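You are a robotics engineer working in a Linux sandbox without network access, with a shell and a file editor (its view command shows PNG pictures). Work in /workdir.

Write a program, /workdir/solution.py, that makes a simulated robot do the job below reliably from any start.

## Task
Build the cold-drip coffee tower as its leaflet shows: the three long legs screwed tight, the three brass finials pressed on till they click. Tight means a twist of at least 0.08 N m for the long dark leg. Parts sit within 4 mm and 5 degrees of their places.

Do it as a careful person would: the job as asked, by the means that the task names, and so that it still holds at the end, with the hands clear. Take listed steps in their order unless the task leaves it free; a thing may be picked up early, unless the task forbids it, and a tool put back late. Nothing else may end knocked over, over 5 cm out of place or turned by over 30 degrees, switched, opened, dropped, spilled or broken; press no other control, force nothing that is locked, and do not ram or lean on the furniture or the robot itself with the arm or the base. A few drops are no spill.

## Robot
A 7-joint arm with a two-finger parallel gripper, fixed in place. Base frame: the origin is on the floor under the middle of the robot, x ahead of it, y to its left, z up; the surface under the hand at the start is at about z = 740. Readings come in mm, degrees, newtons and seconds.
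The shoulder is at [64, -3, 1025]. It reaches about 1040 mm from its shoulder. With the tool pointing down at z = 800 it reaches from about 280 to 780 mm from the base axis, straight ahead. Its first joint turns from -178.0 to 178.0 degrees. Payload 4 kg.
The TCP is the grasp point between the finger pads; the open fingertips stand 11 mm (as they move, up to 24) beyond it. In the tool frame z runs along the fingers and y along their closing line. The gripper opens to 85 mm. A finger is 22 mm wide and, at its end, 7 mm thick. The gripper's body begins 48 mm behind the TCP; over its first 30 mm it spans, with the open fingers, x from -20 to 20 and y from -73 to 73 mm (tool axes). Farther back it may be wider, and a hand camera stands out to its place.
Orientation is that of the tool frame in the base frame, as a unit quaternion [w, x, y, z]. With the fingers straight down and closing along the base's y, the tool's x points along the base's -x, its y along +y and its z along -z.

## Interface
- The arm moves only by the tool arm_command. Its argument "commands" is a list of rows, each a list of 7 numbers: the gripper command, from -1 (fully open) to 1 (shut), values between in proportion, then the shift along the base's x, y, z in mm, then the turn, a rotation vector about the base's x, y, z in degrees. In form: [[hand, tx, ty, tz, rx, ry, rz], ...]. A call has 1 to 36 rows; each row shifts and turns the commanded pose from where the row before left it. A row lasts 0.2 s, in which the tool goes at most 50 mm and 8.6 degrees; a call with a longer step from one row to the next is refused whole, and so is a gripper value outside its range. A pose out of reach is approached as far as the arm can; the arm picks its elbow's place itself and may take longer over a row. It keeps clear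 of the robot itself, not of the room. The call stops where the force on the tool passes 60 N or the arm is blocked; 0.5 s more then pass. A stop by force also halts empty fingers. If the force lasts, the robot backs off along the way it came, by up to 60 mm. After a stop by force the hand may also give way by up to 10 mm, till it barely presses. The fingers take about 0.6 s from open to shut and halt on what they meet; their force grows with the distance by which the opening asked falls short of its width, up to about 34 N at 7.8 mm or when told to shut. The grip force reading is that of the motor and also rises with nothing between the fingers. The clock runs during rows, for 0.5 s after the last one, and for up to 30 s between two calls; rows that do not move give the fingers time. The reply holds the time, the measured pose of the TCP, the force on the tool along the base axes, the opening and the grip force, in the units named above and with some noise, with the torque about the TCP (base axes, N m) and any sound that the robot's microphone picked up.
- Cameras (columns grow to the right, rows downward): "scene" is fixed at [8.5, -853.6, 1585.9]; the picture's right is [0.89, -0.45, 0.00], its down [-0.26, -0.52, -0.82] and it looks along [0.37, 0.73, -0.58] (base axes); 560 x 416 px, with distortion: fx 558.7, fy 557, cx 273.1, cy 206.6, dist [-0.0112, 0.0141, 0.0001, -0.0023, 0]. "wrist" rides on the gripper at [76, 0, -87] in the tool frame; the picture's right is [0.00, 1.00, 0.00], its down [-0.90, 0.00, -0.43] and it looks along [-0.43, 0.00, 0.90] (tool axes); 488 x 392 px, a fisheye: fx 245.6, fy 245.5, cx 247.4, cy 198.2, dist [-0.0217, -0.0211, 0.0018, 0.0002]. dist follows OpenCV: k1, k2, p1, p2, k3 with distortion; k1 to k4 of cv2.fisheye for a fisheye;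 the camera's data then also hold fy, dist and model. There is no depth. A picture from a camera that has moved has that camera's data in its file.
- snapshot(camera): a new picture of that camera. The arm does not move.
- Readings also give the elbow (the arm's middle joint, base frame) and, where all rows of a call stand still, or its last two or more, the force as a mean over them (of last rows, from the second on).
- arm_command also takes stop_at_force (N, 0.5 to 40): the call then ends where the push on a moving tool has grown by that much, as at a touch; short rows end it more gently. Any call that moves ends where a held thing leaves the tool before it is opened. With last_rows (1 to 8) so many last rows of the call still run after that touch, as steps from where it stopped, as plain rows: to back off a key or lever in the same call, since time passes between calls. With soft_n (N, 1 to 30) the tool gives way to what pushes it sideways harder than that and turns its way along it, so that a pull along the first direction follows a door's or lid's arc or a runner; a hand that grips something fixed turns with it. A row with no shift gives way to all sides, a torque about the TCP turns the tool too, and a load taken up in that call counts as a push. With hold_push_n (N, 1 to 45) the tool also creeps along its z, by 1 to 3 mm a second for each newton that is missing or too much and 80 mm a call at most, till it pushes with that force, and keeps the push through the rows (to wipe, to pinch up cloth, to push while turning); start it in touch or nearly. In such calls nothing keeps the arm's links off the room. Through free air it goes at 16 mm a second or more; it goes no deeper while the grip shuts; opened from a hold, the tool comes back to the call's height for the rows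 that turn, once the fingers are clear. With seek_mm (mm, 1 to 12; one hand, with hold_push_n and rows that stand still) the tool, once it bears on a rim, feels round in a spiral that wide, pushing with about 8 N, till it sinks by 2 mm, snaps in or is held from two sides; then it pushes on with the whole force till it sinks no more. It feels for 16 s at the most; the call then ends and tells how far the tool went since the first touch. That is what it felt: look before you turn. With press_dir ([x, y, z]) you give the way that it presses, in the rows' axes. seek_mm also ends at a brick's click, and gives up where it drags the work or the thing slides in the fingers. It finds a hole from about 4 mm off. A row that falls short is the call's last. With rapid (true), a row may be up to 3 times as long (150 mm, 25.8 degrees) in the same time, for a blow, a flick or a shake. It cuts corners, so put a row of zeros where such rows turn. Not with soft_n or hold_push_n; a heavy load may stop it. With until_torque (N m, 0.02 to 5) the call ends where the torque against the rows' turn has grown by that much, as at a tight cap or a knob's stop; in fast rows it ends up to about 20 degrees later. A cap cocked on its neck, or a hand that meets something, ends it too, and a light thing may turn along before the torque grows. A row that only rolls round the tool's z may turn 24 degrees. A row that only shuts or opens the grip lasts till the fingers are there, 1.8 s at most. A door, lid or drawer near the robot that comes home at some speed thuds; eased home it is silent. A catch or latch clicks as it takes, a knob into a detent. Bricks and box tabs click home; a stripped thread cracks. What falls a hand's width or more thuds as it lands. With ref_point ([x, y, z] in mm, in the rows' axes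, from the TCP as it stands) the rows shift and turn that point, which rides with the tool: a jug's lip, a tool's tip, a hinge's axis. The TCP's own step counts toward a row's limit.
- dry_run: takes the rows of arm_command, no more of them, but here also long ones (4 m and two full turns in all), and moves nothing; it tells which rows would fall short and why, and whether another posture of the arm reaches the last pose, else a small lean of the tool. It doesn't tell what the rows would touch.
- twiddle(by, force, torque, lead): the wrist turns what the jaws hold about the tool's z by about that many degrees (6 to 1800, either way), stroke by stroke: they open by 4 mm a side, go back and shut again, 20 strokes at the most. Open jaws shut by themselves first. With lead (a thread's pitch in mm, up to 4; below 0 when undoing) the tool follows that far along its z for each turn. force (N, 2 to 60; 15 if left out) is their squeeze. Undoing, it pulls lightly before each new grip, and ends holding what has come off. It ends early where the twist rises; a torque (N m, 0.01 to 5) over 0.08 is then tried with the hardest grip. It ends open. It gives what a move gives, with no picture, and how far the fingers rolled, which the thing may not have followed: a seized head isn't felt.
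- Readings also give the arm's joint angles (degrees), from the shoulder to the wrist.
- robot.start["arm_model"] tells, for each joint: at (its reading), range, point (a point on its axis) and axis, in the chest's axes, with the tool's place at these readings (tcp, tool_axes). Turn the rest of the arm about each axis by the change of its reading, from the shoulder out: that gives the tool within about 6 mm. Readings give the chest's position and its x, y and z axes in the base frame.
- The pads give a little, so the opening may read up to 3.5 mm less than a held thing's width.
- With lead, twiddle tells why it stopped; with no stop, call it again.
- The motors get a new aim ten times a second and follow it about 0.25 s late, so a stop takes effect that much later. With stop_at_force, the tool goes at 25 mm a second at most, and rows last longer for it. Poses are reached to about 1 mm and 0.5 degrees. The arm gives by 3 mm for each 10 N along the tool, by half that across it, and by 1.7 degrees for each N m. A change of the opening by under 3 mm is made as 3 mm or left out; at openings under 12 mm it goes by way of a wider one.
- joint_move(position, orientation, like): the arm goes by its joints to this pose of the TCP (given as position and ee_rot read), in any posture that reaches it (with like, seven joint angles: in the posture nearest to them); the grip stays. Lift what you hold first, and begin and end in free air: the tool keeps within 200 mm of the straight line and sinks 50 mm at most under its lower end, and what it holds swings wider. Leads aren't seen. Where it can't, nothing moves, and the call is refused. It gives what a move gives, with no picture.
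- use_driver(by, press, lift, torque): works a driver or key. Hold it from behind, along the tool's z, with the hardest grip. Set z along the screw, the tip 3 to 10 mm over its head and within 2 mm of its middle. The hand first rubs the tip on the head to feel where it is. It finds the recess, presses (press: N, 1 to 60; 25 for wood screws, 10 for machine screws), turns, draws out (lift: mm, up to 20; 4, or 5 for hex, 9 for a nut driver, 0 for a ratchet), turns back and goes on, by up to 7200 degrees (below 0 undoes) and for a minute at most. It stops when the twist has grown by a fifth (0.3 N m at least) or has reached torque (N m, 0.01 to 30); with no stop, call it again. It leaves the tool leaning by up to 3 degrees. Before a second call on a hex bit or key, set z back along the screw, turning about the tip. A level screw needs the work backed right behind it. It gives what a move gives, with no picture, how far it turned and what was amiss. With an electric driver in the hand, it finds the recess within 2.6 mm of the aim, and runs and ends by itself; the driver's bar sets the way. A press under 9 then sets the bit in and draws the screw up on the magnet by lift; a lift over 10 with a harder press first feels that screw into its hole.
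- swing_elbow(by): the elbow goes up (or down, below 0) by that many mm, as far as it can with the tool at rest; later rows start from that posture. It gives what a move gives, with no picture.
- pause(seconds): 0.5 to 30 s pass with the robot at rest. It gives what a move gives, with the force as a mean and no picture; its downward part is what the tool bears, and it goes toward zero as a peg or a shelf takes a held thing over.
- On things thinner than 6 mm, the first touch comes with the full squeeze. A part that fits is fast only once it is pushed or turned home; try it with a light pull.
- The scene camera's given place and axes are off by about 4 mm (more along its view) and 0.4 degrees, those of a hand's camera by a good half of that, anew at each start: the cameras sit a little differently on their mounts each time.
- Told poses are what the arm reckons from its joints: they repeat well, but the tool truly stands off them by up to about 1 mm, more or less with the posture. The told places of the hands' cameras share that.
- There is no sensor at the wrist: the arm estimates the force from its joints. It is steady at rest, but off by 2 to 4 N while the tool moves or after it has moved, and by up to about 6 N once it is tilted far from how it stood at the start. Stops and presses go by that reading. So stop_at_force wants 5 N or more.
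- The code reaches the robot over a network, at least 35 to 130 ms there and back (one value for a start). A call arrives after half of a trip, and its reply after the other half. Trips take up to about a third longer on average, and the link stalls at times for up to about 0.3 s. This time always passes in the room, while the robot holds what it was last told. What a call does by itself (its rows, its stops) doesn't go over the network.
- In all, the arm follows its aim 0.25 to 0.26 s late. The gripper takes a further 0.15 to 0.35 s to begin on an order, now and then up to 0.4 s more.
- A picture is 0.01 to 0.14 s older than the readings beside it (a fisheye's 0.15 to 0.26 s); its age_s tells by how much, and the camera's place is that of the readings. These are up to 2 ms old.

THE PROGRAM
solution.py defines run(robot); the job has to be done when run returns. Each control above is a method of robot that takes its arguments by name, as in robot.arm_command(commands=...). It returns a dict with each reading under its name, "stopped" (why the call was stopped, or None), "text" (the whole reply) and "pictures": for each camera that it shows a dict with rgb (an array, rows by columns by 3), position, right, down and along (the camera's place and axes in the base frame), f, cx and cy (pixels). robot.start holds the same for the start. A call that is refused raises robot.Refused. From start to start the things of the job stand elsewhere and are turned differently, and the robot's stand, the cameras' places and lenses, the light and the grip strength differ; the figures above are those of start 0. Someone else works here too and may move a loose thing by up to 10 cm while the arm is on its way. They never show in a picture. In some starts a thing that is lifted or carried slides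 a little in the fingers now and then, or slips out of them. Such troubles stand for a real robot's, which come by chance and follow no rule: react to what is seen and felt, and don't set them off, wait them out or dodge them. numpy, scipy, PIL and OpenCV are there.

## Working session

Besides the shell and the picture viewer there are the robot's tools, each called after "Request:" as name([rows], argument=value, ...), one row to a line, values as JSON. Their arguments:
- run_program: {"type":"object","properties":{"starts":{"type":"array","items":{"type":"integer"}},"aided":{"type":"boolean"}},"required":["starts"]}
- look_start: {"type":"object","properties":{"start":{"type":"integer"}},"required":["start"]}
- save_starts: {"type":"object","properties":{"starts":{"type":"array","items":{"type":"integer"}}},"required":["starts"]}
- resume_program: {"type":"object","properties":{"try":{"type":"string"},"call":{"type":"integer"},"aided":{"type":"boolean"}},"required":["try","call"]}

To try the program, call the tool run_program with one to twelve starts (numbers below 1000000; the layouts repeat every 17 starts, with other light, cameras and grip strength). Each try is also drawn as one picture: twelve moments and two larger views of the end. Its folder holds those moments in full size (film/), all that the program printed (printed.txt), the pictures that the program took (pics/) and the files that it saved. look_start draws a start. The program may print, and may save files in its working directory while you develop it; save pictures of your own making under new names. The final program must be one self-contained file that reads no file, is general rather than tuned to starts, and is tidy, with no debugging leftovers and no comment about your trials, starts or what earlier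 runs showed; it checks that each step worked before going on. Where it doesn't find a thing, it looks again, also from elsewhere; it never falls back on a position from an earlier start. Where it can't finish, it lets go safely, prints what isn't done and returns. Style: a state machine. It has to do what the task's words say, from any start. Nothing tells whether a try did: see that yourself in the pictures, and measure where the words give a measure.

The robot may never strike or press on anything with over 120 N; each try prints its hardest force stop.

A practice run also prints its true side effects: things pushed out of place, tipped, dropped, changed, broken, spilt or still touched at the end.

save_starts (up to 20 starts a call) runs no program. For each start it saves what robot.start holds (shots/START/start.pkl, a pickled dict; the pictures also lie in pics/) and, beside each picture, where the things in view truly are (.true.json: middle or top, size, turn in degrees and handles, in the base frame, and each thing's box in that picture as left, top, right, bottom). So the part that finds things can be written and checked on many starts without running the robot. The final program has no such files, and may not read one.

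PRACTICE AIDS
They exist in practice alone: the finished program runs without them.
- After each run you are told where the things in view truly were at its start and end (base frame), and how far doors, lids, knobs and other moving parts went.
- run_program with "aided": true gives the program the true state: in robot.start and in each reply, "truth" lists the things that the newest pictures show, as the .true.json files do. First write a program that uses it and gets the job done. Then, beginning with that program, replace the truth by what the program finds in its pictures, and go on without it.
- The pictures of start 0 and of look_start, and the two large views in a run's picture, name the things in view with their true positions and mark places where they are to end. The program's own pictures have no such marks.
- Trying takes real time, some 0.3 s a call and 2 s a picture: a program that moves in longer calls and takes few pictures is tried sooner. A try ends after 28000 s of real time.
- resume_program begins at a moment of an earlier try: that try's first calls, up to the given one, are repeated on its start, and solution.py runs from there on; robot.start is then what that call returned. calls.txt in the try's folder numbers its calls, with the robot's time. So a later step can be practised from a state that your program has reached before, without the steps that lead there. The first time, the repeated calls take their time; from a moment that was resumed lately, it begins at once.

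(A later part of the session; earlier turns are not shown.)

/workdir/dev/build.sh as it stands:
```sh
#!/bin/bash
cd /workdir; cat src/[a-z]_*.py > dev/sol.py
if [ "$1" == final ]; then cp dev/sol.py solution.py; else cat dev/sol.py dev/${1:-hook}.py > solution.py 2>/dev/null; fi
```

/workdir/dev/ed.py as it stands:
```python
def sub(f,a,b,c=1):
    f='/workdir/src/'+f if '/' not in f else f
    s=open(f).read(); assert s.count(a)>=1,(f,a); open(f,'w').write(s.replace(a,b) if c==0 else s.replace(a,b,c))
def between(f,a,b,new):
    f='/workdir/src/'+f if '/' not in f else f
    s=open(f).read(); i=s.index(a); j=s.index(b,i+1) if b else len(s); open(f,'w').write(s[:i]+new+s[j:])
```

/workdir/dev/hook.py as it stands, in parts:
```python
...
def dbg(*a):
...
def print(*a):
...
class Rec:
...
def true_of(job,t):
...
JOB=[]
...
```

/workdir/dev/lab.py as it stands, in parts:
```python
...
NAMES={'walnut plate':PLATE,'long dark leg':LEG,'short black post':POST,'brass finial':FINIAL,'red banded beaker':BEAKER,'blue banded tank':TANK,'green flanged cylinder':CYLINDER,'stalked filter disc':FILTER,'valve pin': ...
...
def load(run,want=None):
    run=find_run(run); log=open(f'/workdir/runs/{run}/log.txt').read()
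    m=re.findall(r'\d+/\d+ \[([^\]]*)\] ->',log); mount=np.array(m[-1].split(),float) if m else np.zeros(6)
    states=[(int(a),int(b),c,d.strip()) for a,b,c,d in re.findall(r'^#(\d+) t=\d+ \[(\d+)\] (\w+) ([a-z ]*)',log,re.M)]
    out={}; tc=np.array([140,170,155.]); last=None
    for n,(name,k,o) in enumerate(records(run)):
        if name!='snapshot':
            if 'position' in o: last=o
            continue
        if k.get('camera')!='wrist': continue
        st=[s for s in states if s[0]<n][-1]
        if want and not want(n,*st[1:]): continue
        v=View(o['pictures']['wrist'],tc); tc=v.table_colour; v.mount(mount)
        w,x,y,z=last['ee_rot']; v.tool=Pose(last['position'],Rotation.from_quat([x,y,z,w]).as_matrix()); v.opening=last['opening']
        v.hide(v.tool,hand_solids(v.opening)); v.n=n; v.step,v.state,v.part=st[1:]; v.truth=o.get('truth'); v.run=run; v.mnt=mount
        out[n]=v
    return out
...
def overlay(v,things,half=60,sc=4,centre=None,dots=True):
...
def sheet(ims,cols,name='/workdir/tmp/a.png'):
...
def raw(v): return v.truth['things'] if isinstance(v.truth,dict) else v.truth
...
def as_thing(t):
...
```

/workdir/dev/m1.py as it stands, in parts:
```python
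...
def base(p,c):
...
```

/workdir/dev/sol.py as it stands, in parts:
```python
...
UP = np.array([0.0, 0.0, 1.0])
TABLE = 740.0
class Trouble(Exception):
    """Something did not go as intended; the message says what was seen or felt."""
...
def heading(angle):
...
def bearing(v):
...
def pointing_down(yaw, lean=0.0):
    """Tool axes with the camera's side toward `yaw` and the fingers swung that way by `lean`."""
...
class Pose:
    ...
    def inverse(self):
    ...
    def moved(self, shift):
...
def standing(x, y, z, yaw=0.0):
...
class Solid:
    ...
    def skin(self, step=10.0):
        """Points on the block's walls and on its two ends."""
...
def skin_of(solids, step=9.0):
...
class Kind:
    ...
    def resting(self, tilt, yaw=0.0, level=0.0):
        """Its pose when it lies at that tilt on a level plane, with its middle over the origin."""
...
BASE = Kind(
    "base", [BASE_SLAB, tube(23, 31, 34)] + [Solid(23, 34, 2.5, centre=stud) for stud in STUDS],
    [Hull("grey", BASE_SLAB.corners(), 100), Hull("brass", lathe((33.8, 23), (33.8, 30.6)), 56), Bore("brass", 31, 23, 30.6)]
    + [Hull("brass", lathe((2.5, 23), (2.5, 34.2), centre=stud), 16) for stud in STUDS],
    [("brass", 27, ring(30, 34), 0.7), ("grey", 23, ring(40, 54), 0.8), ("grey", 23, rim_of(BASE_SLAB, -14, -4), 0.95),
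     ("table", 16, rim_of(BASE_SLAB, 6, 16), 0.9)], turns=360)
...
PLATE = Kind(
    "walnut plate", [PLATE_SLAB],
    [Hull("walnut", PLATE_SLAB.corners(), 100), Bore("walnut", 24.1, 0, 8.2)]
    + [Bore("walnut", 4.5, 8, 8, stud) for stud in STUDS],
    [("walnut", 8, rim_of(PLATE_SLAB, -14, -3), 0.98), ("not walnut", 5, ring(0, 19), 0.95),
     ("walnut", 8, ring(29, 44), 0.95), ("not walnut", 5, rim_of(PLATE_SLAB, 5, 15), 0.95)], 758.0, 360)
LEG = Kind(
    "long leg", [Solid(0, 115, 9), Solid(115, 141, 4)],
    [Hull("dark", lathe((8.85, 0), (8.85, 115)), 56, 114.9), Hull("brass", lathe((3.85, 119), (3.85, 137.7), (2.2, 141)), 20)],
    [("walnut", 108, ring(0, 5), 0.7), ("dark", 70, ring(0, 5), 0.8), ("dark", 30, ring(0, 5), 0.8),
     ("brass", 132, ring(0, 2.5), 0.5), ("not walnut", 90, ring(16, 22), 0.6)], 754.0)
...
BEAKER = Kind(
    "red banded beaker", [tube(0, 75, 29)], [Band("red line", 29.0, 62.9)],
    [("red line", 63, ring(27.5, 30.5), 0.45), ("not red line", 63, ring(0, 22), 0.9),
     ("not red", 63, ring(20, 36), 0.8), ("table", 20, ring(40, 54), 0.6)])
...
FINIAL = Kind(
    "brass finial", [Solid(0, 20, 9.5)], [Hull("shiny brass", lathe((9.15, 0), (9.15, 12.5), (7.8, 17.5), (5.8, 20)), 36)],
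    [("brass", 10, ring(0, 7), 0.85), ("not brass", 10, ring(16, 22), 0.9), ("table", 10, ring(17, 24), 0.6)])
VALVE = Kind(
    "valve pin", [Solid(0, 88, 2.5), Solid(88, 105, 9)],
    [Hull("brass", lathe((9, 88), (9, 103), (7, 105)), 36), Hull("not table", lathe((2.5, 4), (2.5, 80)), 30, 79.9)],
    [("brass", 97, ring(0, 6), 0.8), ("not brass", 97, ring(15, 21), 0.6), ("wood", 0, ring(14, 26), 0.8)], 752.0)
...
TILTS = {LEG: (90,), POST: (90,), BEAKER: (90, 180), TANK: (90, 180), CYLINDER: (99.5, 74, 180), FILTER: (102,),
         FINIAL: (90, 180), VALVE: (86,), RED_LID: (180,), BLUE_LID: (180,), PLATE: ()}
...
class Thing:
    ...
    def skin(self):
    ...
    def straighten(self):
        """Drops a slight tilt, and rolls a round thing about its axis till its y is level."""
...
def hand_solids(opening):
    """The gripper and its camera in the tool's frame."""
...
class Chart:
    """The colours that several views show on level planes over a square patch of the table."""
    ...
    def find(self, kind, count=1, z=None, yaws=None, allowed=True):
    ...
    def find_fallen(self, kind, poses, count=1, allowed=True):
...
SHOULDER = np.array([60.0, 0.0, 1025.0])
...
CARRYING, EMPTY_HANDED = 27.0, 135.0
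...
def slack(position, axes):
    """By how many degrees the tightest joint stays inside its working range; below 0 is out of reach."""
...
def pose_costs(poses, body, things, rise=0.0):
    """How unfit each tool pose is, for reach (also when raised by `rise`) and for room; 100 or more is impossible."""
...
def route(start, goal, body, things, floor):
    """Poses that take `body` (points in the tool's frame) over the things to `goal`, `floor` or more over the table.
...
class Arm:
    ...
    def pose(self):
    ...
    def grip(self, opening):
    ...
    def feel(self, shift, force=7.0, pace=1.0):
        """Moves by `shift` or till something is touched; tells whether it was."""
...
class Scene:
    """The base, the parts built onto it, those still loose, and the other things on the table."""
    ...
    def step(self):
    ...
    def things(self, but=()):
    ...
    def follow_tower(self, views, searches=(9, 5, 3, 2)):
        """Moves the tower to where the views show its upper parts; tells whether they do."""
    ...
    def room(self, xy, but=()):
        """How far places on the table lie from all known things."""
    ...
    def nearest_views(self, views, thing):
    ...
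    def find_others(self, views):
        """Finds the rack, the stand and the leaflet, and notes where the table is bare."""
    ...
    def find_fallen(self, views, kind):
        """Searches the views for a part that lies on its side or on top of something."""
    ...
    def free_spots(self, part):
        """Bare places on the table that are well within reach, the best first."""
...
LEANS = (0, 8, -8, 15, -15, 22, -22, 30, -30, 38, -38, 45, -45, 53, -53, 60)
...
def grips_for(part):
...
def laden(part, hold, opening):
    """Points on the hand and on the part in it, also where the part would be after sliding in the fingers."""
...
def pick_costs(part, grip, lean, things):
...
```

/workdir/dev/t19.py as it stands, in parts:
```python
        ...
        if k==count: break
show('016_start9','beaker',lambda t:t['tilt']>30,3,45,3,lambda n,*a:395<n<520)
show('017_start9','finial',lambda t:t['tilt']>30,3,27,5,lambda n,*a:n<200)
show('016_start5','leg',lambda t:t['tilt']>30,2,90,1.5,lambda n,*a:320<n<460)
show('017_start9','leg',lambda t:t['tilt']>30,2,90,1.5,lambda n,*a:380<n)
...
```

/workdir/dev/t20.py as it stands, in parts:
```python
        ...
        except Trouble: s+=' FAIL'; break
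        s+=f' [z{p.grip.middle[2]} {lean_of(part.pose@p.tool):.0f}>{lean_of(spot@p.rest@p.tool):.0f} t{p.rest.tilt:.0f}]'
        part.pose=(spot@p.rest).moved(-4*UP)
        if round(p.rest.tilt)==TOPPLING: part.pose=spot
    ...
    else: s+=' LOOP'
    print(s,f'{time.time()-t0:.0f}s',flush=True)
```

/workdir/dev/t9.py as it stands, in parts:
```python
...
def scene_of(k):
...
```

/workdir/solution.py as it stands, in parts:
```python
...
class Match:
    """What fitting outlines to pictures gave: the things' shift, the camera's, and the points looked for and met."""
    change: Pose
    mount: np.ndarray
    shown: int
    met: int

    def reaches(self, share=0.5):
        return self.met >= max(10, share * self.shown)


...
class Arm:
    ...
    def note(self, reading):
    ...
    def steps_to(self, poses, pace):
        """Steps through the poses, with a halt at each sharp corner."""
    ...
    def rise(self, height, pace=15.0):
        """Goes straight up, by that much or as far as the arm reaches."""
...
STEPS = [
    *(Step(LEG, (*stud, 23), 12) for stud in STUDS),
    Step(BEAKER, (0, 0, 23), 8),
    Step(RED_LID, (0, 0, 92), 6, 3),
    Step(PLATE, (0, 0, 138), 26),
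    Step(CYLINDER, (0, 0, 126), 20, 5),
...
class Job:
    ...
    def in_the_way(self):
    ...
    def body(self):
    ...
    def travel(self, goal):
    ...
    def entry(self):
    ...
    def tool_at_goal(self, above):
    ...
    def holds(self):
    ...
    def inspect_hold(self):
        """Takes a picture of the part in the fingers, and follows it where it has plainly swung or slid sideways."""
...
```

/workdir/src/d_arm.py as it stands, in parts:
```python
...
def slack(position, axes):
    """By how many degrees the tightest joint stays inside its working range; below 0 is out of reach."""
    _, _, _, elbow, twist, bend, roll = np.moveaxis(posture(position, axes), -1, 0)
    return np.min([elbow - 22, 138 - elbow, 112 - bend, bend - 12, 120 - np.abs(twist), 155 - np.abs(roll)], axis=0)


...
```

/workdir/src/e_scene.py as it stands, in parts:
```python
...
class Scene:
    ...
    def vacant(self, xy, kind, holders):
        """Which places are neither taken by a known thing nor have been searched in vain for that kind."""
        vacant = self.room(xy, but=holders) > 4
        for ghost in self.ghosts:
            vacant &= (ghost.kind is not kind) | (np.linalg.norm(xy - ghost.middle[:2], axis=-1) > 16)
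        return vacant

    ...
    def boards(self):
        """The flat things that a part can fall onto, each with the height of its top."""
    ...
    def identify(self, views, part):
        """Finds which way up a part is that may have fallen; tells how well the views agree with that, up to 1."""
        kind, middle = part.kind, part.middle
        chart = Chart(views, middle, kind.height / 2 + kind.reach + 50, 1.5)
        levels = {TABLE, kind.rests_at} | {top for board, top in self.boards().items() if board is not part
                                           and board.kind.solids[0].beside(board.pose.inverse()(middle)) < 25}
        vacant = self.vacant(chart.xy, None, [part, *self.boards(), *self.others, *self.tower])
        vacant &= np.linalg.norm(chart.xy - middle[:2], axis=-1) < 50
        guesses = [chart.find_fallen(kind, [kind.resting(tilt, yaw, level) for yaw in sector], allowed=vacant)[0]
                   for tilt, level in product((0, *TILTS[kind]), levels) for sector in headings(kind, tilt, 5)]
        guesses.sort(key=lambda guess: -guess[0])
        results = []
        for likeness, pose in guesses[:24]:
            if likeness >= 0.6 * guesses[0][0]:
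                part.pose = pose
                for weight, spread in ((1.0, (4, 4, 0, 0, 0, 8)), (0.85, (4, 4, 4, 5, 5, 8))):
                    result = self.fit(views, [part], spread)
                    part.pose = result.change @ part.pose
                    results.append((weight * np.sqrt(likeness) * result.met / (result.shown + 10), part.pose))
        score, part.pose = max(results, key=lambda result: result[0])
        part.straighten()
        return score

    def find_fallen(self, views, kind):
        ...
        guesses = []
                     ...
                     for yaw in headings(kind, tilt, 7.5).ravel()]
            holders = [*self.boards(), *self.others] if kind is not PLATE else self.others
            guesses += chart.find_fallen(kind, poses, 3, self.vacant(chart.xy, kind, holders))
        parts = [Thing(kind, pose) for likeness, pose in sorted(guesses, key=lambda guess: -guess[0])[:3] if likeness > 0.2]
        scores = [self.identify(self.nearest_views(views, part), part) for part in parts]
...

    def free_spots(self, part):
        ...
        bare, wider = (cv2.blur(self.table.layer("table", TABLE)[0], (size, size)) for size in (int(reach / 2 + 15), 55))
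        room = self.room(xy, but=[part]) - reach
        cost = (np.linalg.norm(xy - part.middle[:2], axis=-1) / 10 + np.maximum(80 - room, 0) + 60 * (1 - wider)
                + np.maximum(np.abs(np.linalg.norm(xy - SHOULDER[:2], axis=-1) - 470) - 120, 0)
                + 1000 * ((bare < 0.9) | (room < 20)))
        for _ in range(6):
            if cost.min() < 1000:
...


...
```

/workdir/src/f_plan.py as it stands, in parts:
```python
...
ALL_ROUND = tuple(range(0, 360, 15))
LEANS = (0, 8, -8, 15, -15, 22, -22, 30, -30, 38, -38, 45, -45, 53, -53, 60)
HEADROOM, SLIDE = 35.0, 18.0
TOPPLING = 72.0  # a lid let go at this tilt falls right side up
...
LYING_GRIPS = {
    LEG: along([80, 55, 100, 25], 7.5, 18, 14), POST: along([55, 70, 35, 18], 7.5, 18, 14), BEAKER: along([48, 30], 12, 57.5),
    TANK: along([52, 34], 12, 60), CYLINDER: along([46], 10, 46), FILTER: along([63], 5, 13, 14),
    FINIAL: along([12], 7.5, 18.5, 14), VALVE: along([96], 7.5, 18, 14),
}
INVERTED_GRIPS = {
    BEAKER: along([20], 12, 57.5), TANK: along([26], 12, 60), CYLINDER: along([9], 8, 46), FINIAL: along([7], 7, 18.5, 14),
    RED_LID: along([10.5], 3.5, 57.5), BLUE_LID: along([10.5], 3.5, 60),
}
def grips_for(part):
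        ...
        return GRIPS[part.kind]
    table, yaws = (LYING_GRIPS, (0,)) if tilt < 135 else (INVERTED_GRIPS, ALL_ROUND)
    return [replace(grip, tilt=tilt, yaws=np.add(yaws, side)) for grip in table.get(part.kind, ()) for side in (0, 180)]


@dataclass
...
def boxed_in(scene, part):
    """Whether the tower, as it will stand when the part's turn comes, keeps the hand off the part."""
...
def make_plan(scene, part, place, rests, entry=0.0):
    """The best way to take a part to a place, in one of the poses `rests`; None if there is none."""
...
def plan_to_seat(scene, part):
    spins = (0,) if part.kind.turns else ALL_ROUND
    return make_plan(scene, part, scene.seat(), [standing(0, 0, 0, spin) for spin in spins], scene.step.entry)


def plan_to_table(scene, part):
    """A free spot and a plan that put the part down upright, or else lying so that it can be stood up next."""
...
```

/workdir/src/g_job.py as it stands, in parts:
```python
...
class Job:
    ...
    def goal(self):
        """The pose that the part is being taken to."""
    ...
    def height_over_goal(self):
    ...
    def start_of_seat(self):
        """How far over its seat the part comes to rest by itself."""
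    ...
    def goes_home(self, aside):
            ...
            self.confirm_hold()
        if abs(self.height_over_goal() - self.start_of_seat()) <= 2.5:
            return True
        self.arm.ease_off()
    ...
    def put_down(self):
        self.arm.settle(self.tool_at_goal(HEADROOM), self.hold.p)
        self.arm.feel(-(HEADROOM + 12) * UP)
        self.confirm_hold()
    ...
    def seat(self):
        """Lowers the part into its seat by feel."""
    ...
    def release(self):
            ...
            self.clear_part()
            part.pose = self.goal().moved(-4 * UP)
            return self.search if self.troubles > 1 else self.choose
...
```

```bash
cd /workdir/dev; cat > t21.py <<'EOF'
from t9 import *
print([round(np.linalg.norm((scene_of(k).base.pose.p-SHOULDER)[:2])) for k in range(17)])
for lean in (53,40,-40,-53):
    print('lean',lean,'  tool yaw rel azimuth:',' '.join(f'{y:4d}' for y in range(0,181,15)))
    for r in (400,470,550,620,700):
        print(f'   r {r}                        ',' '.join(f'{float(min(slack(SHOULDER*(1,1,0)+(r,0,z-0),pointing_down(y,lean)) for z in (1060,1185))):4.0f}' for y in range(0,181,15)))
sc=scene_of(8); part=[t for t in sc.loose if t.kind is LEG][0]
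xy=SHOULDER[:2]+heading(bearing(sc.base.pose.p-SHOULDER)+22)[:2]*713
part.pose=LEG.resting(90,bearing(SHOULDER[:2]-xy)+153,TABLE).moved((*xy,0)); print(sc.room(part.skin[:,:2],but=[part]).min())
for g in grips_for(part)[:2]:
    print(g.yaws,[float(pick_costs(part,g,l,sc.things(but=[part]))[0].round()) for l in LEANS])
spot=next(sc.free_spots(part)); print(spot.p)
g=grips_for(part)
for gg in g[:2]:
  tool=gg.tool(gg.yaws[0],0)
  for d in range(-45,46,15):
    end=spot@LEG.resting(90,bearing(SHOULDER-spot.p)+d,4)@tool
    print(d,pose_costs([end],skin_of(hand_solids(28)),sc.things(but=[part]),96), route(part.pose@tool,end.moved(35*UP),laden(part,tool.inverse(),18),sc.things(but=[part]),CARRYING) is not None)
EOF
python t21.py; cat ../runs/017_start0/printed.txt | tail -5; cat ../shots/0/pics/000_scene.true.json 2>/dev/null | head -c 600
```

```text
[445, 474, 459, 596, 462, 505, 471, 460, 544, 603, 573, 542, 599, 491, 523, 556, 533]
lean 53   tool yaw rel azimuth:    0   15   30   45   60   75   90  105  120  135  150  165  180
   r 400                          -12   -0    6   15   24   13    3   -8  -18  -29  -39  -49  -55
   r 470                          -60    8   14   24   28   15    2  -11  -26  -41  -48  -54  -57
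   r 550                          -60    9   26   36   29   14   -2  -22  -31  -39  -46  -52  -54
   r 620                          -11    8   26   44   28   10  -22  -22  -28  -37  -44  -50  -53
   r 700                           -5    9   27   33   11  -22  -22  -22  -26  -35  -43  -49  -51
lean 40   tool yaw rel azimuth:    0   15   30   45   60   75   90  105  120  135  150  165  180
   r 400                           10   12   16   22   25   15    6   -4  -13  -21  -29  -35  -37
   r 470                           10   17   25   32   27   15    4   -8  -21  -38  -44  -47  -49
   r 550                           11   17   30   39   26   13   -3  -23  -29  -35  -41  -45  -46
   r 620                           14   20   32   37   22    2  -22  -22  -27  -33  -39  -42  -44
   r 700                           20   25   28   14  -22  -22  -22  -22  -24  -31  -37  -40  -42
lean -40   tool yaw rel azimuth:    0   15   30   45   60   75   90  105  120  135  150  165  180
   r 400                          -37  -35  -29  -21  -13   -4    6   15   25   22   16   12  -25
   r 470                          -49  -47  -44  -38  -21   -8    4   15   27   32   25    9  -25
   r 550                          -46  -45  -41  -35  -29  -23   -3   13   26   39   29    6  -25
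   r 620                          -44  -42  -39  -33  -27  -22  -22    2   22   37   25    3  -25
   r 700                          -42  -40  -37  -31  -24  -22  -22  -22  -22   14   19   -0  -25
lean -53   tool yaw rel azimuth:    0   15   30   45   60   75   90  105  120  135  150  165  180
   r 400                          -55  -49  -39  -29  -18   -8    3   13   24   15    6   -0  -25
   r 470                          -57  -54  -48  -41  -26  -11    2   15   28   24   14    8  -60
   r 550                          -54  -52  -46  -39  -31  -22   -2   14   29   36   26    9  -60
   r 620                          -53  -50  -44  -37  -28  -22  -22   10   28   44   26    8  -25
   r 700                          -51  -49  -43  -35  -26  -22  -22  -22   11   33   27    9  -25
-46.85445595585679
[0] [104.0, 111.0, 112.0, 112.0, 112.0, 113.0, 112.0, 217.0, 112.0, 220.0, 112.0, 221.0, 112.0, 228.0, 114.0, 108.0]
[180] [107.0, 114.0, 115.0, 114.0, 115.0, 114.0, 115.0, 114.0, 217.0, 114.0, 220.0, 114.0, 224.0, 116.0, 351.0, 118.0]
[ 686.1  -322.91  740.  ]
-45 [3.4] False
-30 [3.95] False
-15 [108.98] False
0 [116.93] False
15 [108.98] False
30 [3.95] False
45 [3.4] False
-45 [1.8] False
-30 [1.5] False
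-15 [1.32] False
0 [1.26] False
15 [1.32] False
30 [1.5] False
45 [1.8] False
{"time_s": 0.0, "things": [{"name": "walnut plate", "centre": [385.0, 465.0, 762.0], "size": [150.0, 123.0, 8.0], "yaw": -88.0, "tilt": 0, "foot_top_z": [758.0, 766.0], "box": [152, 157, 213, 194]}, {"name": "walnut plate", "centre": [555.0, 470.0, 762.0], "size": [150.0, 123.0, 8.0], "yaw": -88.0, "tilt": 0, "foot_top_z": [758.0, 766.0], "box": [207, 144, 267, 178]}, {"name": "short black post", "centre": [587.0, 8.0, 806.0], "size": [18.0, 18.0, 104.0], "yaw": -94.0, "tilt": 0, "foot_top_z": [754.0, 858.0], "box": [324, 212, 334, 250]}, {"name": "short black post", "centre": [583.0, -47.0, 8
```

```bash
cd /workdir/dev; cat > /tmp/e4.py <<'EOF'
from ed import *
sub('d_arm.py','155 - np.abs(roll)','168 - np.abs(roll)')
between('f_plan.py','def plan_to_table',None,'''def handy(scene, part, pose):
    """Whether the hand could take the part's next step from that pose."""
    thing = Thing(part.kind, pose)
    if thing.upright:
        return not boxed_in(scene, thing)
    return pose.tilt == TOPPLING or pick_costs(thing, grips_for(thing)[1], 45, scene.things(but=[part])).min() < 3


def plan_to_table(scene, part):
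    """A free spot and a plan that put the part down upright, or else lying so that it can be stood up next."""
    kind = part.kind
    tilts = [0] if part.pose.tilt < 135 and kind is not VALVE else []
    if not part.upright:
        tilts.append(TILTS[kind][0] if kind in LYING_GRIPS else TOPPLING)
    for tilt, spot in product(tilts, list(scene.free_spots(part))):
        rests = [kind.resting(tilt, yaw, 4) for yaw in ALL_ROUND]
        if tilt in TILTS[kind]:
            rests = [rest for rest in rests if can_be_stood_up(Thing(kind, spot @ rest), scene.things(but=[part]))]
        elif boxed_in(scene, Thing(kind, spot)):
            continue
        plan = make_plan(scene, part, spot, rests) if rests else None
        if plan:
            return spot, plan
    raise Trouble(f"the hand cannot get at the {kind.name}")
''')
between('f_plan.py','def handy','def plan_to_table','''def can_be_stood_up(part, things):
    """Whether the hand can come at a lying part from its top end, with the camera uppermost."""
    return pick_costs(part, replace(grips_for(part)[0], yaws=(180,)), 45, things).min() < 4


''')
sub('e_scene.py','''        room = self.room(xy, but=[part]) - reach
''','''        room, distance = self.room(xy, but=[part]) - reach, np.linalg.norm(xy - SHOULDER[:2], axis=-1)
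''')
sub('e_scene.py','''                + np.maximum(np.abs(np.linalg.norm(xy - SHOULDER[:2], axis=-1) - 470) - 120, 0)
                + 1000''','''                + np.abs(distance - distance.clip(350 if part.upright else 540, 600)) + 1000''')
sub('f_plan.py','''    table, yaws = (LYING_GRIPS, (0,)) if tilt < 135 else (INVERTED_GRIPS, ALL_ROUND)
    return [replace(grip, tilt=tilt, yaws=np.add(yaws, side)) for grip in table.get(part.kind, ()) for side in (0, 180)]
''','''    table, yaws = (LYING_GRIPS, (0,)) if tilt < 135 else (INVERTED_GRIPS, ALL_ROUND)
    sides = (0, 180, 90, 270) if part.kind is FINIAL and tilt < 135 else (0, 180)
    return [replace(grip, tilt=tilt, yaws=np.add(yaws, side)) for grip in table.get(part.kind, ()) for side in sides]
''')
EOF
PYTHONPATH=. python /tmp/e4.py; ./build.sh
(timeout 570 python t20.py 1 6 1 3 4 6 7 > ../tmp/o1 2>&1 & timeout 570 python t20.py 2 6 9 13 15 16 17 > ../tmp/o2 2>&1; wait); sort -k2,3 ../tmp/o1 ../tmp/o2
```

```text
1 blue banded ta tilt 180 r 328 rel -40 room 74: [z26 60>-30 t90] [z52 -45>45 t0] seat 0 6s
1 blue banded ta tilt 90 r 637 rel -37 room 14: [z52 0>0 t90] [z52 -45>45 t0] seat 0 8s
16 blue banded ta tilt 180 r 418 rel 148 room 21: FAIL 13s
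16 blue banded ta tilt 90 r 362 rel -102 room 50: [z52 -45>45 t0] seat 0 3s
2 blue banded ta tilt 180 r 350 rel 82 room 95: [z26 -45>45 t90] [z52 -45>45 t0] seat 0 6s
9 blue banded ta tilt 90 r 712 rel -16 room 86: [z52 30>-60 t0] seat 8 3s
0 blue lid       tilt 180 r 353 rel 45 room 5: FAIL 6s
11 blue lid       tilt 180 r 457 rel 144 room 69: [z10.5 53>-55 t72] seat 0 3s
3 blue lid       tilt 180 r 664 rel -85 room 66: [z10.5 53>-55 t72] seat 8 3s
4 blue lid       tilt 180 r 231 rel -120 room 119: [z10.5 -45>63 t72] seat 0 2s
6 blue lid       tilt 180 r 397 rel 31 room 9: [z10.5 -45>63 t72] seat 0 3s
9 blue lid       tilt 180 r 480 rel 76 room 16: [z10.5 53>-55 t72] seat 8 4s
11 brass finial   tilt 90 r 305 rel -110 room 36: [z12 0>0 t90] [z12 -38>52 t0] seat 0 10s
13 brass finial   tilt 180 r 677 rel -34 room 89: FAIL 9s
2 brass finial   tilt 180 r 508 rel -161 room 5: FAIL 11s
3 brass finial   tilt 180 r 708 rel -137 room 59: FAIL 10s
4 brass finial   tilt 90 r 363 rel -148 room 3: FAIL 5s
4 brass finial   tilt 90 r 550 rel 25 room 4: FAIL 5s
0 filter disc    tilt 102 r 643 rel 145 room 69: [z63 0>0 t102] [z63 45>-57 t0] seat 0 6s
11 filter disc    tilt 102 r 464 rel 100 room 9: [z63 -53>49 t0] seat 0 5s
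11 filter disc    tilt 102 r 464 rel 140 room 26: [z63 -45>57 t0] seat 0 4s
13 filter disc    tilt 102 r 512 rel -47 room 8: FAIL 5s
6 filter disc    tilt 102 r 656 rel 116 room 52: [z63 -0>-0 t102] [z63 -53>49 t0] seat 0 6s
8 filter disc    tilt 102 r 617 rel 70 room 0: [z63 53>-49 t0] seat 0 5s
0 green flanged  tilt 180 r 434 rel -135 room 24: [z9 -45>35 t100] [z46 -53>47 t0] seat 0 4s
11 green flanged  tilt 74 r 620 rel 41 room 21: [z46 -15>10 t100] [z46 -45>55 t0] seat 0 5s
14 green flanged  tilt 99.5 r 468 rel 54 room 10: [z46 0>0 t100] [z46 38>-62 t0] seat 0 4s
4 green flanged  tilt 180 r 341 rel 34 room 35: [z9 -53>28 t100] [z46 45>-54 t0] seat 0 5s
4 green flanged  tilt 99.5 r 509 rel 89 room 27: FAIL 5s
9 green flanged  tilt 74 r 618 rel 143 room 9: FAIL 4s
11 long leg       tilt 90 r 712 rel -26 room 14: [z100 30>-60 t0] seat 8 3s
5 long leg       tilt 90 r 434 rel -37 room 3: [z55 8>8 t90] [z80 30>-60 t0] seat 0 9s
6 long leg       tilt 90 r 706 rel 44 room 40: [z55 30>-60 t0] seat 15 2s
7 long leg       tilt 90 r 652 rel 144 room 45: [z80 0>0 t90] [z80 -45>45 t0] seat 0 6s
8 long leg       tilt 90 r 511 rel 46 room 23: [z55 -30>60 t0] seat 8 2s
8 long leg       tilt 90 r 645 rel 84 room 24: [z55 30>-60 t0] seat 8 2s
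11 red banded bea tilt 180 r 660 rel 161 room 9: [z20 60>-30 t90] [z48 -38>52 t0] seat -8 9s
13 red banded bea tilt 90 r 613 rel 13 room 12: [z30 0>0 t90] [z48 45>-45 t0] seat -8 9s
14 red banded bea tilt 90 r 548 rel -94 room 3: FAIL 7s
6 red banded bea tilt 180 r 624 rel -23 room 2: [z20 -45>45 t90] [z48 45>-45 t0] seat -8 9s
7 red banded bea tilt 180 r 564 rel -178 room 9: [z20 -45>45 t90] [z30 45>-45 t0] seat -8 9s
8 red banded bea tilt 90 r 356 rel 76 room 20: [z48 0>0 t90] [z48 -45>45 t0] seat -8 9s
0 red funnel lid tilt 180 r 366 rel -156 room 10: [z10.5 -45>63 t72] seat -15 3s
0 red funnel lid tilt 180 r 382 rel -86 room 25: [z10.5 53>-55 t72] seat -15 4s
13 red funnel lid tilt 180 r 666 rel 165 room 4: [z10.5 60>-48 t72] seat -15 3s
14 red funnel lid tilt 180 r 515 rel -13 room 16: [z10.5 -45>63 t72] seat -15 4s
15 red funnel lid tilt 180 r 364 rel 40 room 9: [z10.5 -45>63 t72] seat -15 5s
6 red funnel lid tilt 180 r 413 rel -47 room 31: [z10.5 -45>63 t72] seat -15 4s
10 short post     tilt 90 r 587 rel -78 room 3: [z18 -8>-8 t90] [z55 -45>45 t0] seat 0 11s
14 short post     tilt 90 r 500 rel 73 room 54: [z55 -45>45 t0] seat 8 5s
16 short post     tilt 90 r 598 rel -66 room 64: [z55 -45>45 t0] seat 0 4s
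16 short post     tilt 90 r 710 rel 64 room 56: [z55 45>-45 t0] seat 0 4s
2 short post     tilt 90 r 320 rel -79 room 44: [z55 -45>45 t0] seat 0 3s
5 short post     tilt 90 r 403 rel 91 room 8: [z18 -8>-8 t90] [z55 38>-52 t0] seat 0 10s
0 valve pin      tilt 86 r 350 rel 32 room 70: [z96 -8>-8 t86] [z96 -0>0 t86] [z96 -0>0 t86] [z96 -0>0 t86] LOOP 7s
10 valve pin      tilt 86 r 380 rel -11 room 59: [z96 -8>-8 t86] [z96 -0>-0 t86] [z96 -0>-0 t86] [z96 -0>-0 t86] LOOP 6s
4 valve pin      tilt 86 r 199 rel -7 room 18: [z96 -30>-30 t86] [z96 -0>-0 t86] [z96 -0>-0 t86] [z96 -0>-0 t86] LOOP 6s
5 valve pin      tilt 86 r 421 rel -3 room 14: FAIL 3s
7 valve pin      tilt 86 r 273 rel -36 room 48: [z96 -15>-15 t86] [z96 -0>-0 t86] [z96 -0>-0 t86] [z96 -0>-0 t86] LOOP 6s
9 valve pin      tilt 86 r 488 rel 164 room 9: FAIL 4s
```

```bash
cd /workdir/dev; cat > /tmp/e5.py <<'EOF'
from ed import *
sub('f_plan.py','''    spins = (0,) if part.kind.turns else ALL_ROUND
    return make_plan(scene, part, scene.seat(), [standing(0, 0, 0, spin) for spin in spins], scene.step.entry)
''','''    """A part that is picked up lying is held askew, and so let go a little over its seat."""
    rests = [standing(0, 0, 0, spin) for spin in ((0,) if part.kind.turns else ALL_ROUND)]
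    return make_plan(scene, part, scene.seat().moved(0 if part.upright else ASKEW * UP), rests, scene.step.entry)
''')
sub('f_plan.py','HEADROOM, SLIDE = 35.0, 18.0','HEADROOM, SLIDE, ASKEW = 35.0, 18.0, 13.0')
sub('f_plan.py','kind.resting(tilt, yaw, 4) for','kind.resting(tilt, yaw) for')
sub('f_plan.py','make_plan(scene, part, spot, rests)','make_plan(scene, part, spot.moved(4 * UP), rests)')
sub('g_job.py','part.pose = self.goal().moved(-4 * UP)','part.pose = self.goal()')
sub('g_job.py','''        if abs(self.height_over_goal() - self.start_of_seat()) <= 2.5:
''','''        if abs(self.height_over_goal() - self.start_of_seat()) <= (ASKEW if self.plan.grip.tilt else 2.5):
''')
sub('g_job.py','self.arm.feel(-(HEADROOM + 12) * UP)','self.arm.feel(-(HEADROOM + 8) * UP)')
sub('/workdir/dev/t20.py','(spot@p.rest).moved(-4*UP)','spot@p.rest')
EOF
PYTHONPATH=. python /tmp/e5.py; ./build.sh
cat > t21.py <<'EOF'
from t9 import *
sc=scene_of(13); part=[t for t in sc.loose if t.kind is FINIAL][0]
part.pose=FINIAL.resting(180,0,TABLE).moved((*part.pose.p[:2],0)); part.straighten()
spot=next(sc.free_spots(part)); print(spot.p); th=sc.things(but=[part])
rests=[FINIAL.resting(90,y) for y in ALL_ROUND]; rests=[r for r in rests if can_be_stood_up(Thing(FINIAL,spot@r),th)]; print(len(rests))
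for g in grips_for(part):
  for l in (38,45,53,-38,-45,-53):
    tool=g.tool(g.yaws[0],l); ends=[spot.moved(4*UP)@r@tool for r in rests]
    print(g.yaws[0],l,pick_costs(part,g,l,th).min().round(),round(180-ends[0].tilt),pose_costs(ends,skin_of(hand_solids(28)),th,48).round(),ends[0](skin_of(hand_solids(28)))[:,2].min().round(1),[int(slack(e.p,e.R)) for e in ends])
EOF
python t21.py; timeout 300 python t20.py 2 6 17
```

```text
[ 613.5  -229.46  740.  ]
5
0 38 7.0 128 [128. 122. 117. 113. 113.] 472.8 [-44, -36, -28, -22, -22]
0 45 7.0 135 [127. 122. 117. 113. 113.] 443.8 [-43, -36, -29, -22, -22]
0 53 10.0 143 [125. 121. 117. 113. 113.] 416.3 [-40, -35, -28, -22, -22]
0 -38 5.0 52 [114. 114. 114. 210. 546.] 738.2 [-22, -22, -22, 18, 33]
0 -45 8.0 45 [114. 114. 106. 107. 432.] 738.3 [-22, -22, -4, 25, 36]
0 -53 10.0 37 [114. 114. 102. 106. 323.] 738.7 [-22, -22, 11, 31, 42]
180 38 7.0 52 [112. 112. 112. 208. 655.] 738.2 [-22, -22, -22, 18, 36]
180 45 7.0 45 [112. 112. 105. 106. 643.] 738.3 [-22, -22, -4, 25, 42]
180 53 10.0 37 [112. 112. 101. 106. 540.] 738.7 [-22, -22, 11, 31, 47]
180 -38 5.0 128 [129. 122. 117. 113. 112.] 472.7 [-44, -36, -28, -22, -22]
180 -45 8.0 135 [128. 122. 117. 113. 112.] 443.7 [-43, -36, -29, -22, -22]
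180 -53 10.0 143 [126. 121. 117. 113. 112.] 416.2 [-40, -35, -28, -22, -22]
14 valve pin      tilt 86 r 445 rel 64 room 63: seat -45 1s
4 valve pin      tilt 86 r 557 rel -148 room 7: [z96 -8>-8 t86] seat -45 3s
8 valve pin      tilt 86 r 338 rel 148 room 62: seat -38 1s
1 valve pin      tilt 86 r 378 rel -62 room 11: seat -45 1s
13 valve pin      tilt 86 r 651 rel -48 room 28: [z96 -15>-15 t86] seat -38 3s
8 valve pin      tilt 86 r 411 rel 70 room 14: FAIL 4s
```

```bash
cd /workdir/dev; cat > /tmp/e6.py <<'EOF'
from ed import *
sub('f_plan.py','spot.moved(4 * UP), rests','spot.moved((8 if tilt else 4) * UP), rests')
EOF
PYTHONPATH=. python /tmp/e6.py; ./build.sh
cat > t22.py <<'EOF'
from lab import *
def test(run,lo,hi,kind):
    V=load(run,lambda n,s,state,part: lo<n<hi and state in('search','survey'))
    log=open(f'/workdir/runs/{run}/log.txt').read()
    b=re.findall(r'match base 1 v 6 \[[^\]]*\] \[([^\]]*)\].*-> \[([^\]]*)\]',log)[-1]
    allv=list(V.values()); 
    T={}
    for v in allv:
        for t in raw(v): T[t['name'],round(t['centre'][0]/8),round(t['centre'][1]/8)]=t
    sc=Scene(); l,p=Chart([v for v in allv if v.state=='survey'][:11],(520,0),680,4.0).find(BASE)[0]; sc.base=Thing(BASE,p)
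    for t in T.values():
        if t['name'] in NAMES and t['tilt']<5 and not any(np.linalg.norm(x.middle-t['centre'])<15 for x in sc.loose): sc.loose.append(as_thing(t))
    sv=[v for v in allv if v.state=='survey'][:11]; se=[v for v in allv if v.state=='search'][:3]
    sc.follow_tower(sv); sc.find_others(sv)
    print(run,[ (t['centre'],t['tilt'],t['yaw']) for t in T.values() if NAMES.get(t['name']) is kind and t['tilt']>20])
    for name,views in (('search',se),('survey',sv)):
        if not views: continue
        n=len(sc.loose); t0=time.time(); sc.find_fallen(views,kind); print(name,f'{time.time()-t0:.0f}s')
        if len(sc.loose)>n:
            t=sc.loose.pop(); ims.extend(overlay(v,[t],45 if kind is not LEG else 90,3 if kind is not LEG else 1.5) for v in sc.nearest_views(views,t)[:2])
_i=Scene.identify
def ident(s,views,part):
    m=part.middle; t0=time.time(); r=_i(s,views,part); print('   ',m,f'{r:.2f}',part.middle,round(part.pose.tilt),round(bearing(part.pose.R[:,2])),f'{time.time()-t0:.1f}s'); return r
Scene.identify=ident
ims=[]
test('016_start9',395,520,BEAKER)
test('017_start9',60,200,FINIAL)
test('016_start5',320,460,LEG)
test('017_start9',380,600,LEG)
sheet(ims,5)
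EOF
python t22.py
```

```text
016_start9 [([506.0, 187.0, 769.0], 90, -135.0)]Traceback (most recent call last):
  File "/workdir/dev/t22.py", line 26, in <module>
    test('016_start9',395,520,BEAKER)
    ~~~~^^^^^^^^^^^^^^^^^^^^^^^^^^^^^
  File "/workdir/dev/t22.py", line 18, in test
    n=len(sc.loose); t0=time.time(); sc.find_fallen(views,kind); print(name,f'{time.time()-t0:.0f}s')
                                     ~~~~~~~~~~~~~~^^^^^^^^^^^^
  File "/workdir/dev/sol.py", line 1082, in find_fallen
    scores = [self.identify(self.nearest_views(views, part), part) for part in parts]
              ~~~~~~~~~~~~~^^^^^^^^^^^^^^^^^^^^^^^^^^^^^^^^^^^^^^^
  File "/workdir/dev/t22.py", line 23, in ident
    m=part.middle; t0=time.time(); r=_i(s,views,part); print('   ',m,f'{r:.2f}',part.middle,round(part.pose.tilt),round(bearing(part.pose.R[:,2])),f'{time.time()-t0:.1f}s'); return r
                                     ~~^^^^^^^^^^^^^^
  File "/workdir/dev/sol.py", line 1055, in identify
    guesses = [chart.find_fallen(kind, [kind.resting(tilt, yaw, level) for yaw in sector], allowed=vacant)[0]
               ~~~~~~~~~~~~~~~~~^^^^^^^^^^^^^^^^^^^^^^^^^^^^^^^^^^^^^^^^^^^^^^^^^^^^^^^^^^^^^^^^^^^^^^^^^^
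  File "/workdir/dev/sol.py", line 574, in find_fallen
    return self.peaks(poses, (self.paint_likeness(kind, pose) for pose in poses), count, 30, allowed)
           ~~~~~~~~~~^^^^^^^^^^^^^^^^^^^^^^^^^^^^^^^^^^^^^^^^^^^^^^^^^^^^^^^^^^^^^^^^^^^^^^^^^^^^^^^^
  File "/workdir/dev/sol.py", line 557, in peaks
    for k, score in enumerate(scores):
                    ~~~~~~~~~^^^^^^^^
  File "/workdir/dev/sol.py", line 574, in <genexpr>
    return self.peaks(poses, (self.paint_likeness(kind, pose) for pose in poses), count, 30, allowed)
                              ~~~~~~~~~~~~~~~~~~~^^^^^^^^^^^^
  File "/workdir/dev/sol.py", line 550, in paint_likeness
    total = sum(np.roll(self.layer(colour, k * self.cell), (-i, -j), (1, 2)) for i, j, k in cells)
  File "/workdir/dev/sol.py", line 550, in <genexpr>
    total = sum(np.roll(self.layer(colour, k * self.cell), (-i, -j), (1, 2)) for i, j, k in cells)
                        ~~~~~~~~~~^^^^^^^^^^^^^^^^^^^^^^^
  File "/workdir/dev/sol.py", line 530, in layer
    seen = (weights > 0.03).astype(np.float32)
           ^^^^^^^^^^^^^^^^^^^^^^^
AttributeError: 'bool' object has no attribute 'astype'
```

```bash
cd /workdir/dev; cat > /tmp/e6.py <<'EOF'
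from ed import *
sub('e_scene.py','''        kind, middle = part.kind, part.middle
''','''        kind, middle = part.kind, part.middle
        if not views:
            return 0.0
''')
EOF
PYTHONPATH=. python /tmp/e6.py; ./build.sh; python t22.py
```

```text
016_start9 [([506.0, 187.0, 769.0], 90, -135.0)]
    [926.22 449.25 769.  ] 0.00 [926.22 449.25 769.  ] 90 105 0.0s
    [509.22 185.25 769.  ] 0.70 [506.86 187.39 769.  ] 90 -44 1.5s
    [854.22 341.25 784.  ] 0.41 [822.49 323.3  777.5 ] 0 0 1.1s
search 4s
    [ 974.22 -360.75  769.  ] 0.80 [ 967.12 -300.25  770.43] 106 -99 0.4s
    [ 971.22 -303.75  784.  ] 0.76 [ 994.57 -298.49  769.  ] 90 -80 0.8s
    [1004.22 -300.75  769.  ] 0.00 [1004.22 -300.75  769.  ] 90 -105 0.0s
survey 4sTraceback (most recent call last):
  File "/workdir/dev/t22.py", line 27, in <module>
    test('017_start9',60,200,FINIAL)
    ~~~~^^^^^^^^^^^^^^^^^^^^^^^^^^^^
  File "/workdir/dev/t22.py", line 10, in test
    sc=Scene(); l,p=Chart([v for v in allv if v.state=='survey'][:11],(520,0),680,4.0).find(BASE)[0]; sc.base=Thing(BASE,p)
                    ~~~~~~~~~~~~~~~~~~~~~~~~~~~~~~~~~~~~~~~~~~~~~~~~~~~~~~~~~~~~~~~~~~~~~~~^^^^^^
  File "/workdir/dev/sol.py", line 570, in find
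    return self.peaks([standing(0, 0, z, yaw) for yaw in yaws], (self.likeness(kind, z, yaw) for yaw in yaws),
           ~~~~~~~~~~^^^^^^^^^^^^^^^^^^^^^^^^^^^^^^^^^^^^^^^^^^^^^^^^^^^^^^^^^^^^^^^^^^^^^^^^^^^^^^^^^^^^^^^^^
                      count, kind.reach + 8, allowed)
                      ^^^^^^^^^^^^^^^^^^^^^^^^^^^^^^^
  File "/workdir/dev/sol.py", line 557, in peaks
    for k, score in enumerate(scores):
                    ~~~~~~~~~^^^^^^^^
  File "/workdir/dev/sol.py", line 570, in <genexpr>
    return self.peaks([standing(0, 0, z, yaw) for yaw in yaws], (self.likeness(kind, z, yaw) for yaw in yaws),
                                                                 ~~~~~~~~~~~~~^^^^^^^^^^^^^^
  File "/workdir/dev/sol.py", line 542, in likeness
    for plane in self.layer(colour, z + height)), share)
                 ~~~~~~~~~~^^^^^^^^^^^^^^^^^^^^
  File "/workdir/dev/sol.py", line 530, in layer
    seen = (weights > 0.03).astype(np.float32)
           ^^^^^^^^^^^^^^^^^^^^^^^
AttributeError: 'bool' object has no attribute 'astype'
```

```bash
cd /workdir/dev; cat > /tmp/e6.py <<'EOF'
from ed import *
sub('e_scene.py','''            holders = [*self.boards(), *self.others] if kind is not PLATE else self.others
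            guesses += chart.find_fallen(kind, poses, 3, self.vacant(chart.xy, kind, holders))
''','''            holders = [board for board in self.boards() if board.kind is not kind]
            guesses += chart.find_fallen(kind, poses, 3, self.vacant(chart.xy, kind, holders))
''')
sub('e_scene.py','[part, *self.boards(), *self.others, *self.tower])','[part, *self.boards()])')
sub('e_scene.py','''        """Which places are neither taken by a known thing nor have been searched in vain for that kind."""
        vacant = self.room(xy, but=holders) > 4
''','''        """Which places within reach are neither taken by a known thing nor have been searched in vain for that kind."""
        vacant = (self.room(xy, but=holders) > 4) & (np.linalg.norm(xy - SHOULDER[:2], axis=-1) < 830)
''')
sub('/workdir/dev/t22.py',"sc=Scene(); l,p=Chart([v for v in allv if v.state=='survey'][:11],","first=list(load(run,lambda n,s,state,part: n<45 and state=='survey').values()); sc=Scene(); l,p=Chart(first,")
sub('/workdir/dev/t22.py',"sc.follow_tower(sv); sc.find_others(sv)","sc.follow_tower(first); sc.find_others(first)")
EOF
PYTHONPATH=. python /tmp/e6.py; ./build.sh; python t22.py
```

```text
016_start9 [([506.0, 187.0, 769.0], 90, -135.0)]
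    [507.53 188.08 769.  ] 0.70 [506.85 187.38 769.  ] 90 -44 1.5s
    [825.53 287.08 769.  ] 0.40 [826.58 304.86 769.73] 90 -41 0.9s
    [678.53 -60.92 784.  ] 0.55 [681.48 -59.94 783.  ] 92 -166 1.1s
search 5s
    [510.53 188.08 769.  ] 0.72 [508.06 184.34 765.18] 83 -43 3.5s
    [138.53 254.08 784.  ] 0.32 [142.59 253.29 768.22] 79 -89 0.9s
    [555.53 167.08 769.  ] 0.71 [508.07 184.34 765.15] 83 -43 6.5s
survey 14s
017_start9 [([672.0, 91.0, 749.0], 89, 84.0)]
    [828.32 139.93 749.5 ] 0.83 [831.87 140.56 750.  ] 0 0 1.7s
    [669.32  91.93 749.5 ] 1.04 [672.07  90.67 749.5 ] 90 175 5.7s
    [528.32 217.93 764.5 ] 0.69 [517.41 223.09 750.  ] 180 0 1.6s
search 10s
016_start5 [([537.0, 66.0, 767.0], 96, -167.0)]
    [538.92  66.   764.  ] 0.99 [536.68  66.75 763.  ] 90 -69 2.7s
    [544.92  36.   749.  ] 0.99 [536.68  66.75 763.  ] 90 -69 2.6s
    [ 535.92 -312.    749.  ] 0.85 [ 508.08 -309.9   749.  ] 90 177 2.5s
search 9s
    [538.92  66.   764.  ] 0.88 [539.31  61.08 766.2 ] 96 -69 1.9s
    [490.92 141.   825.5 ] 1.05 [487.43 138.24 831.7 ] 0 0 4.5s
    [544.92  36.   764.  ] 0.88 [539.31  61.08 766.2 ] 96 -69 1.5s
survey 11s
017_start9 [([583.0, 1.0, 754.0], 86, -104.0)]
    [585.4   4.9 749. ] 0.91 [584.11   0.9  755.67] 86 -1 3.3s
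    [720.4 -82.1 825.5] 1.07 [719.03 -78.61 824.5 ] 0 0 1.5s
    [615.4  -1.1 749. ] 0.91 [584.11   0.9  755.67] 86 -1 3.3s
search 10s
    [585.4   1.9 749. ] 0.94 [584.23   0.89 756.25] 86 -1 3.0s
    [720.4 -76.1 825.5] 1.02 [718.52 -77.84 824.5 ] 0 0 1.4s
    [615.4  -1.1 749. ] 0.94 [584.23   0.89 756.25] 86 -1 3.1s
survey 11s
```

```bash
cd /workdir/dev; cat > drop_tail.py <<'EOF'


# ---- drop test: every part is let fall on its way, then recovered till it stands upright
import os,random
class DropJob(Job):
    def __init__(s,robot):
        super().__init__(robot)
        seed=int(abs(hash(np.asarray(robot.start['pictures']['wrist']['rgb']).sum().item()))); s.rng=random.Random(seed)
        s.todo=[0,8,12,s.rng.choice([3,15]),s.rng.choice([6,7]),s.rng.choice([4,16]),s.rng.choice([5,17]),s.rng.choice([1,9,13])]; s.rng.shuffle(s.todo)
        s.k=None; s.dropped=False
        Scene.step=property(lambda sc:replace(STEPS[s.k],host=None))
    def next(s,why):
        dbg('RESULT',STEPS[s.k].kind.name,why); s.k=None; return s.choose
    def choose(s):
        if s.k is None:
            if not s.todo: return None
            s.k=s.todo.pop(); s.dropped=False; s.troubles=s.attempts=0; s.part=None; s.scene.barred=[]; s.checked=[]; s.upset=set(); s.shelf=None
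            c=[t for t in s.scene.loose if t.kind is STEPS[s.k].kind and t.upright]
            if not c: return s.next('none left')
            s.part=c[0]
        s.checked=list(s.scene.loose)
        if s.dropped:
            c=[t for t in s.scene.loose if t.kind is STEPS[s.k].kind and t not in s.known]
            if not c:
                s.part=None; s.scene.ghosts=[] if s.troubles>3 else s.scene.ghosts; raise Trouble('not found')
            s.part=c[0]
        return s.prepare
    def examine(s):
        r=super().examine()
        if r and s.dropped and s.part.upright: raise Done()
        return r
    def run(s):
        state=s.survey
        while state:
            try: state=state()
            except Done: state=s.next('upright '+true_of(s,s.part))
            except (Trouble,s.robot.Refused) as t:
                print(f'trouble: {t}'); s.troubles+=1
                state=s.recover if s.troubles<=4 and 'cannot get at' not in str(t) else s.give_up
    def give_up(s):
        if s.holds(): super().give_up()
        s.hold=None
        return s.next('GAVE UP')
    def carry(s):
        if s.dropped:
            if s.shelf: return super().carry()
            s.arm.rise(20,4.0); s.travel(s.tool_at_goal(s.entry()+HEADROOM)); s.inspect_hold()
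            dbg('    valve over seat',s.part.middle,true_of(s,s.part))
            s.shelf=next(s.scene.free_spots(s.part)); s.travel(s.tool_at_goal(35)); s.arm.feel(-45*UP); s.arm.grip(40); s.hold=None; s.arm.rise(120); s.scene.loose.remove(s.part)
            return s.next('valve erect')
        s.arm.rise(20,4.0)
        poses=route(s.arm.pose,s.tool_at_goal(s.entry()+HEADROOM),s.body(),s.in_the_way(),CARRYING)
        steps=s.arm.steps_to(poses[:max(3,int(len(poses)*s.rng.uniform(.3,1)))],30.)
        rows=[[float(np.clip(1-2*s.arm.asked/85,-1,1)),*map(float,x)] for x in steps][:72]
        a=float(np.clip(1-2*(s.arm.asked+(25 if s.part.kind is not PLATE else 18))/85,-1,1))
        for r in rows[-2:]: r[0]=a
        rows+=[[a,0,0,0,0,0,0]]*4
        while rows:
            n=len(rows)-36 if len(rows)>36 else 36
            s.arm.note(s.robot.arm_command(commands=rows[:min(n,36)])); rows=rows[min(n,36):]
        s.arm.asked=s.arm.opening; s.dropped=True; s.known=[t for t in s.scene.loose if t is not s.part]
        dbg('DROP',s.part.kind.name,'from',(s.arm.pose@s.hold).p,s.arm.heard); s.arm.heard=''
        s.arm.note(s.robot.pause(seconds=3))
        raise Trouble('dropped')
class Done(Exception): pass
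def run(robot):
    job=DropJob(Rec(robot)); t=time.time(); JOB.append(job)
    try: job.run()
    except Exception: dbg(traceback.format_exc()); raise
    dbg('real',time.time()-t,'calls',job.robot.n)
EOF
cat hook.py drop_tail.py > drop.py; ./build.sh drop; cd ..; python -c "
import ast;ast.parse(open('solution.py').read())"; rm -f log.txt
```

```text
(no output)
```

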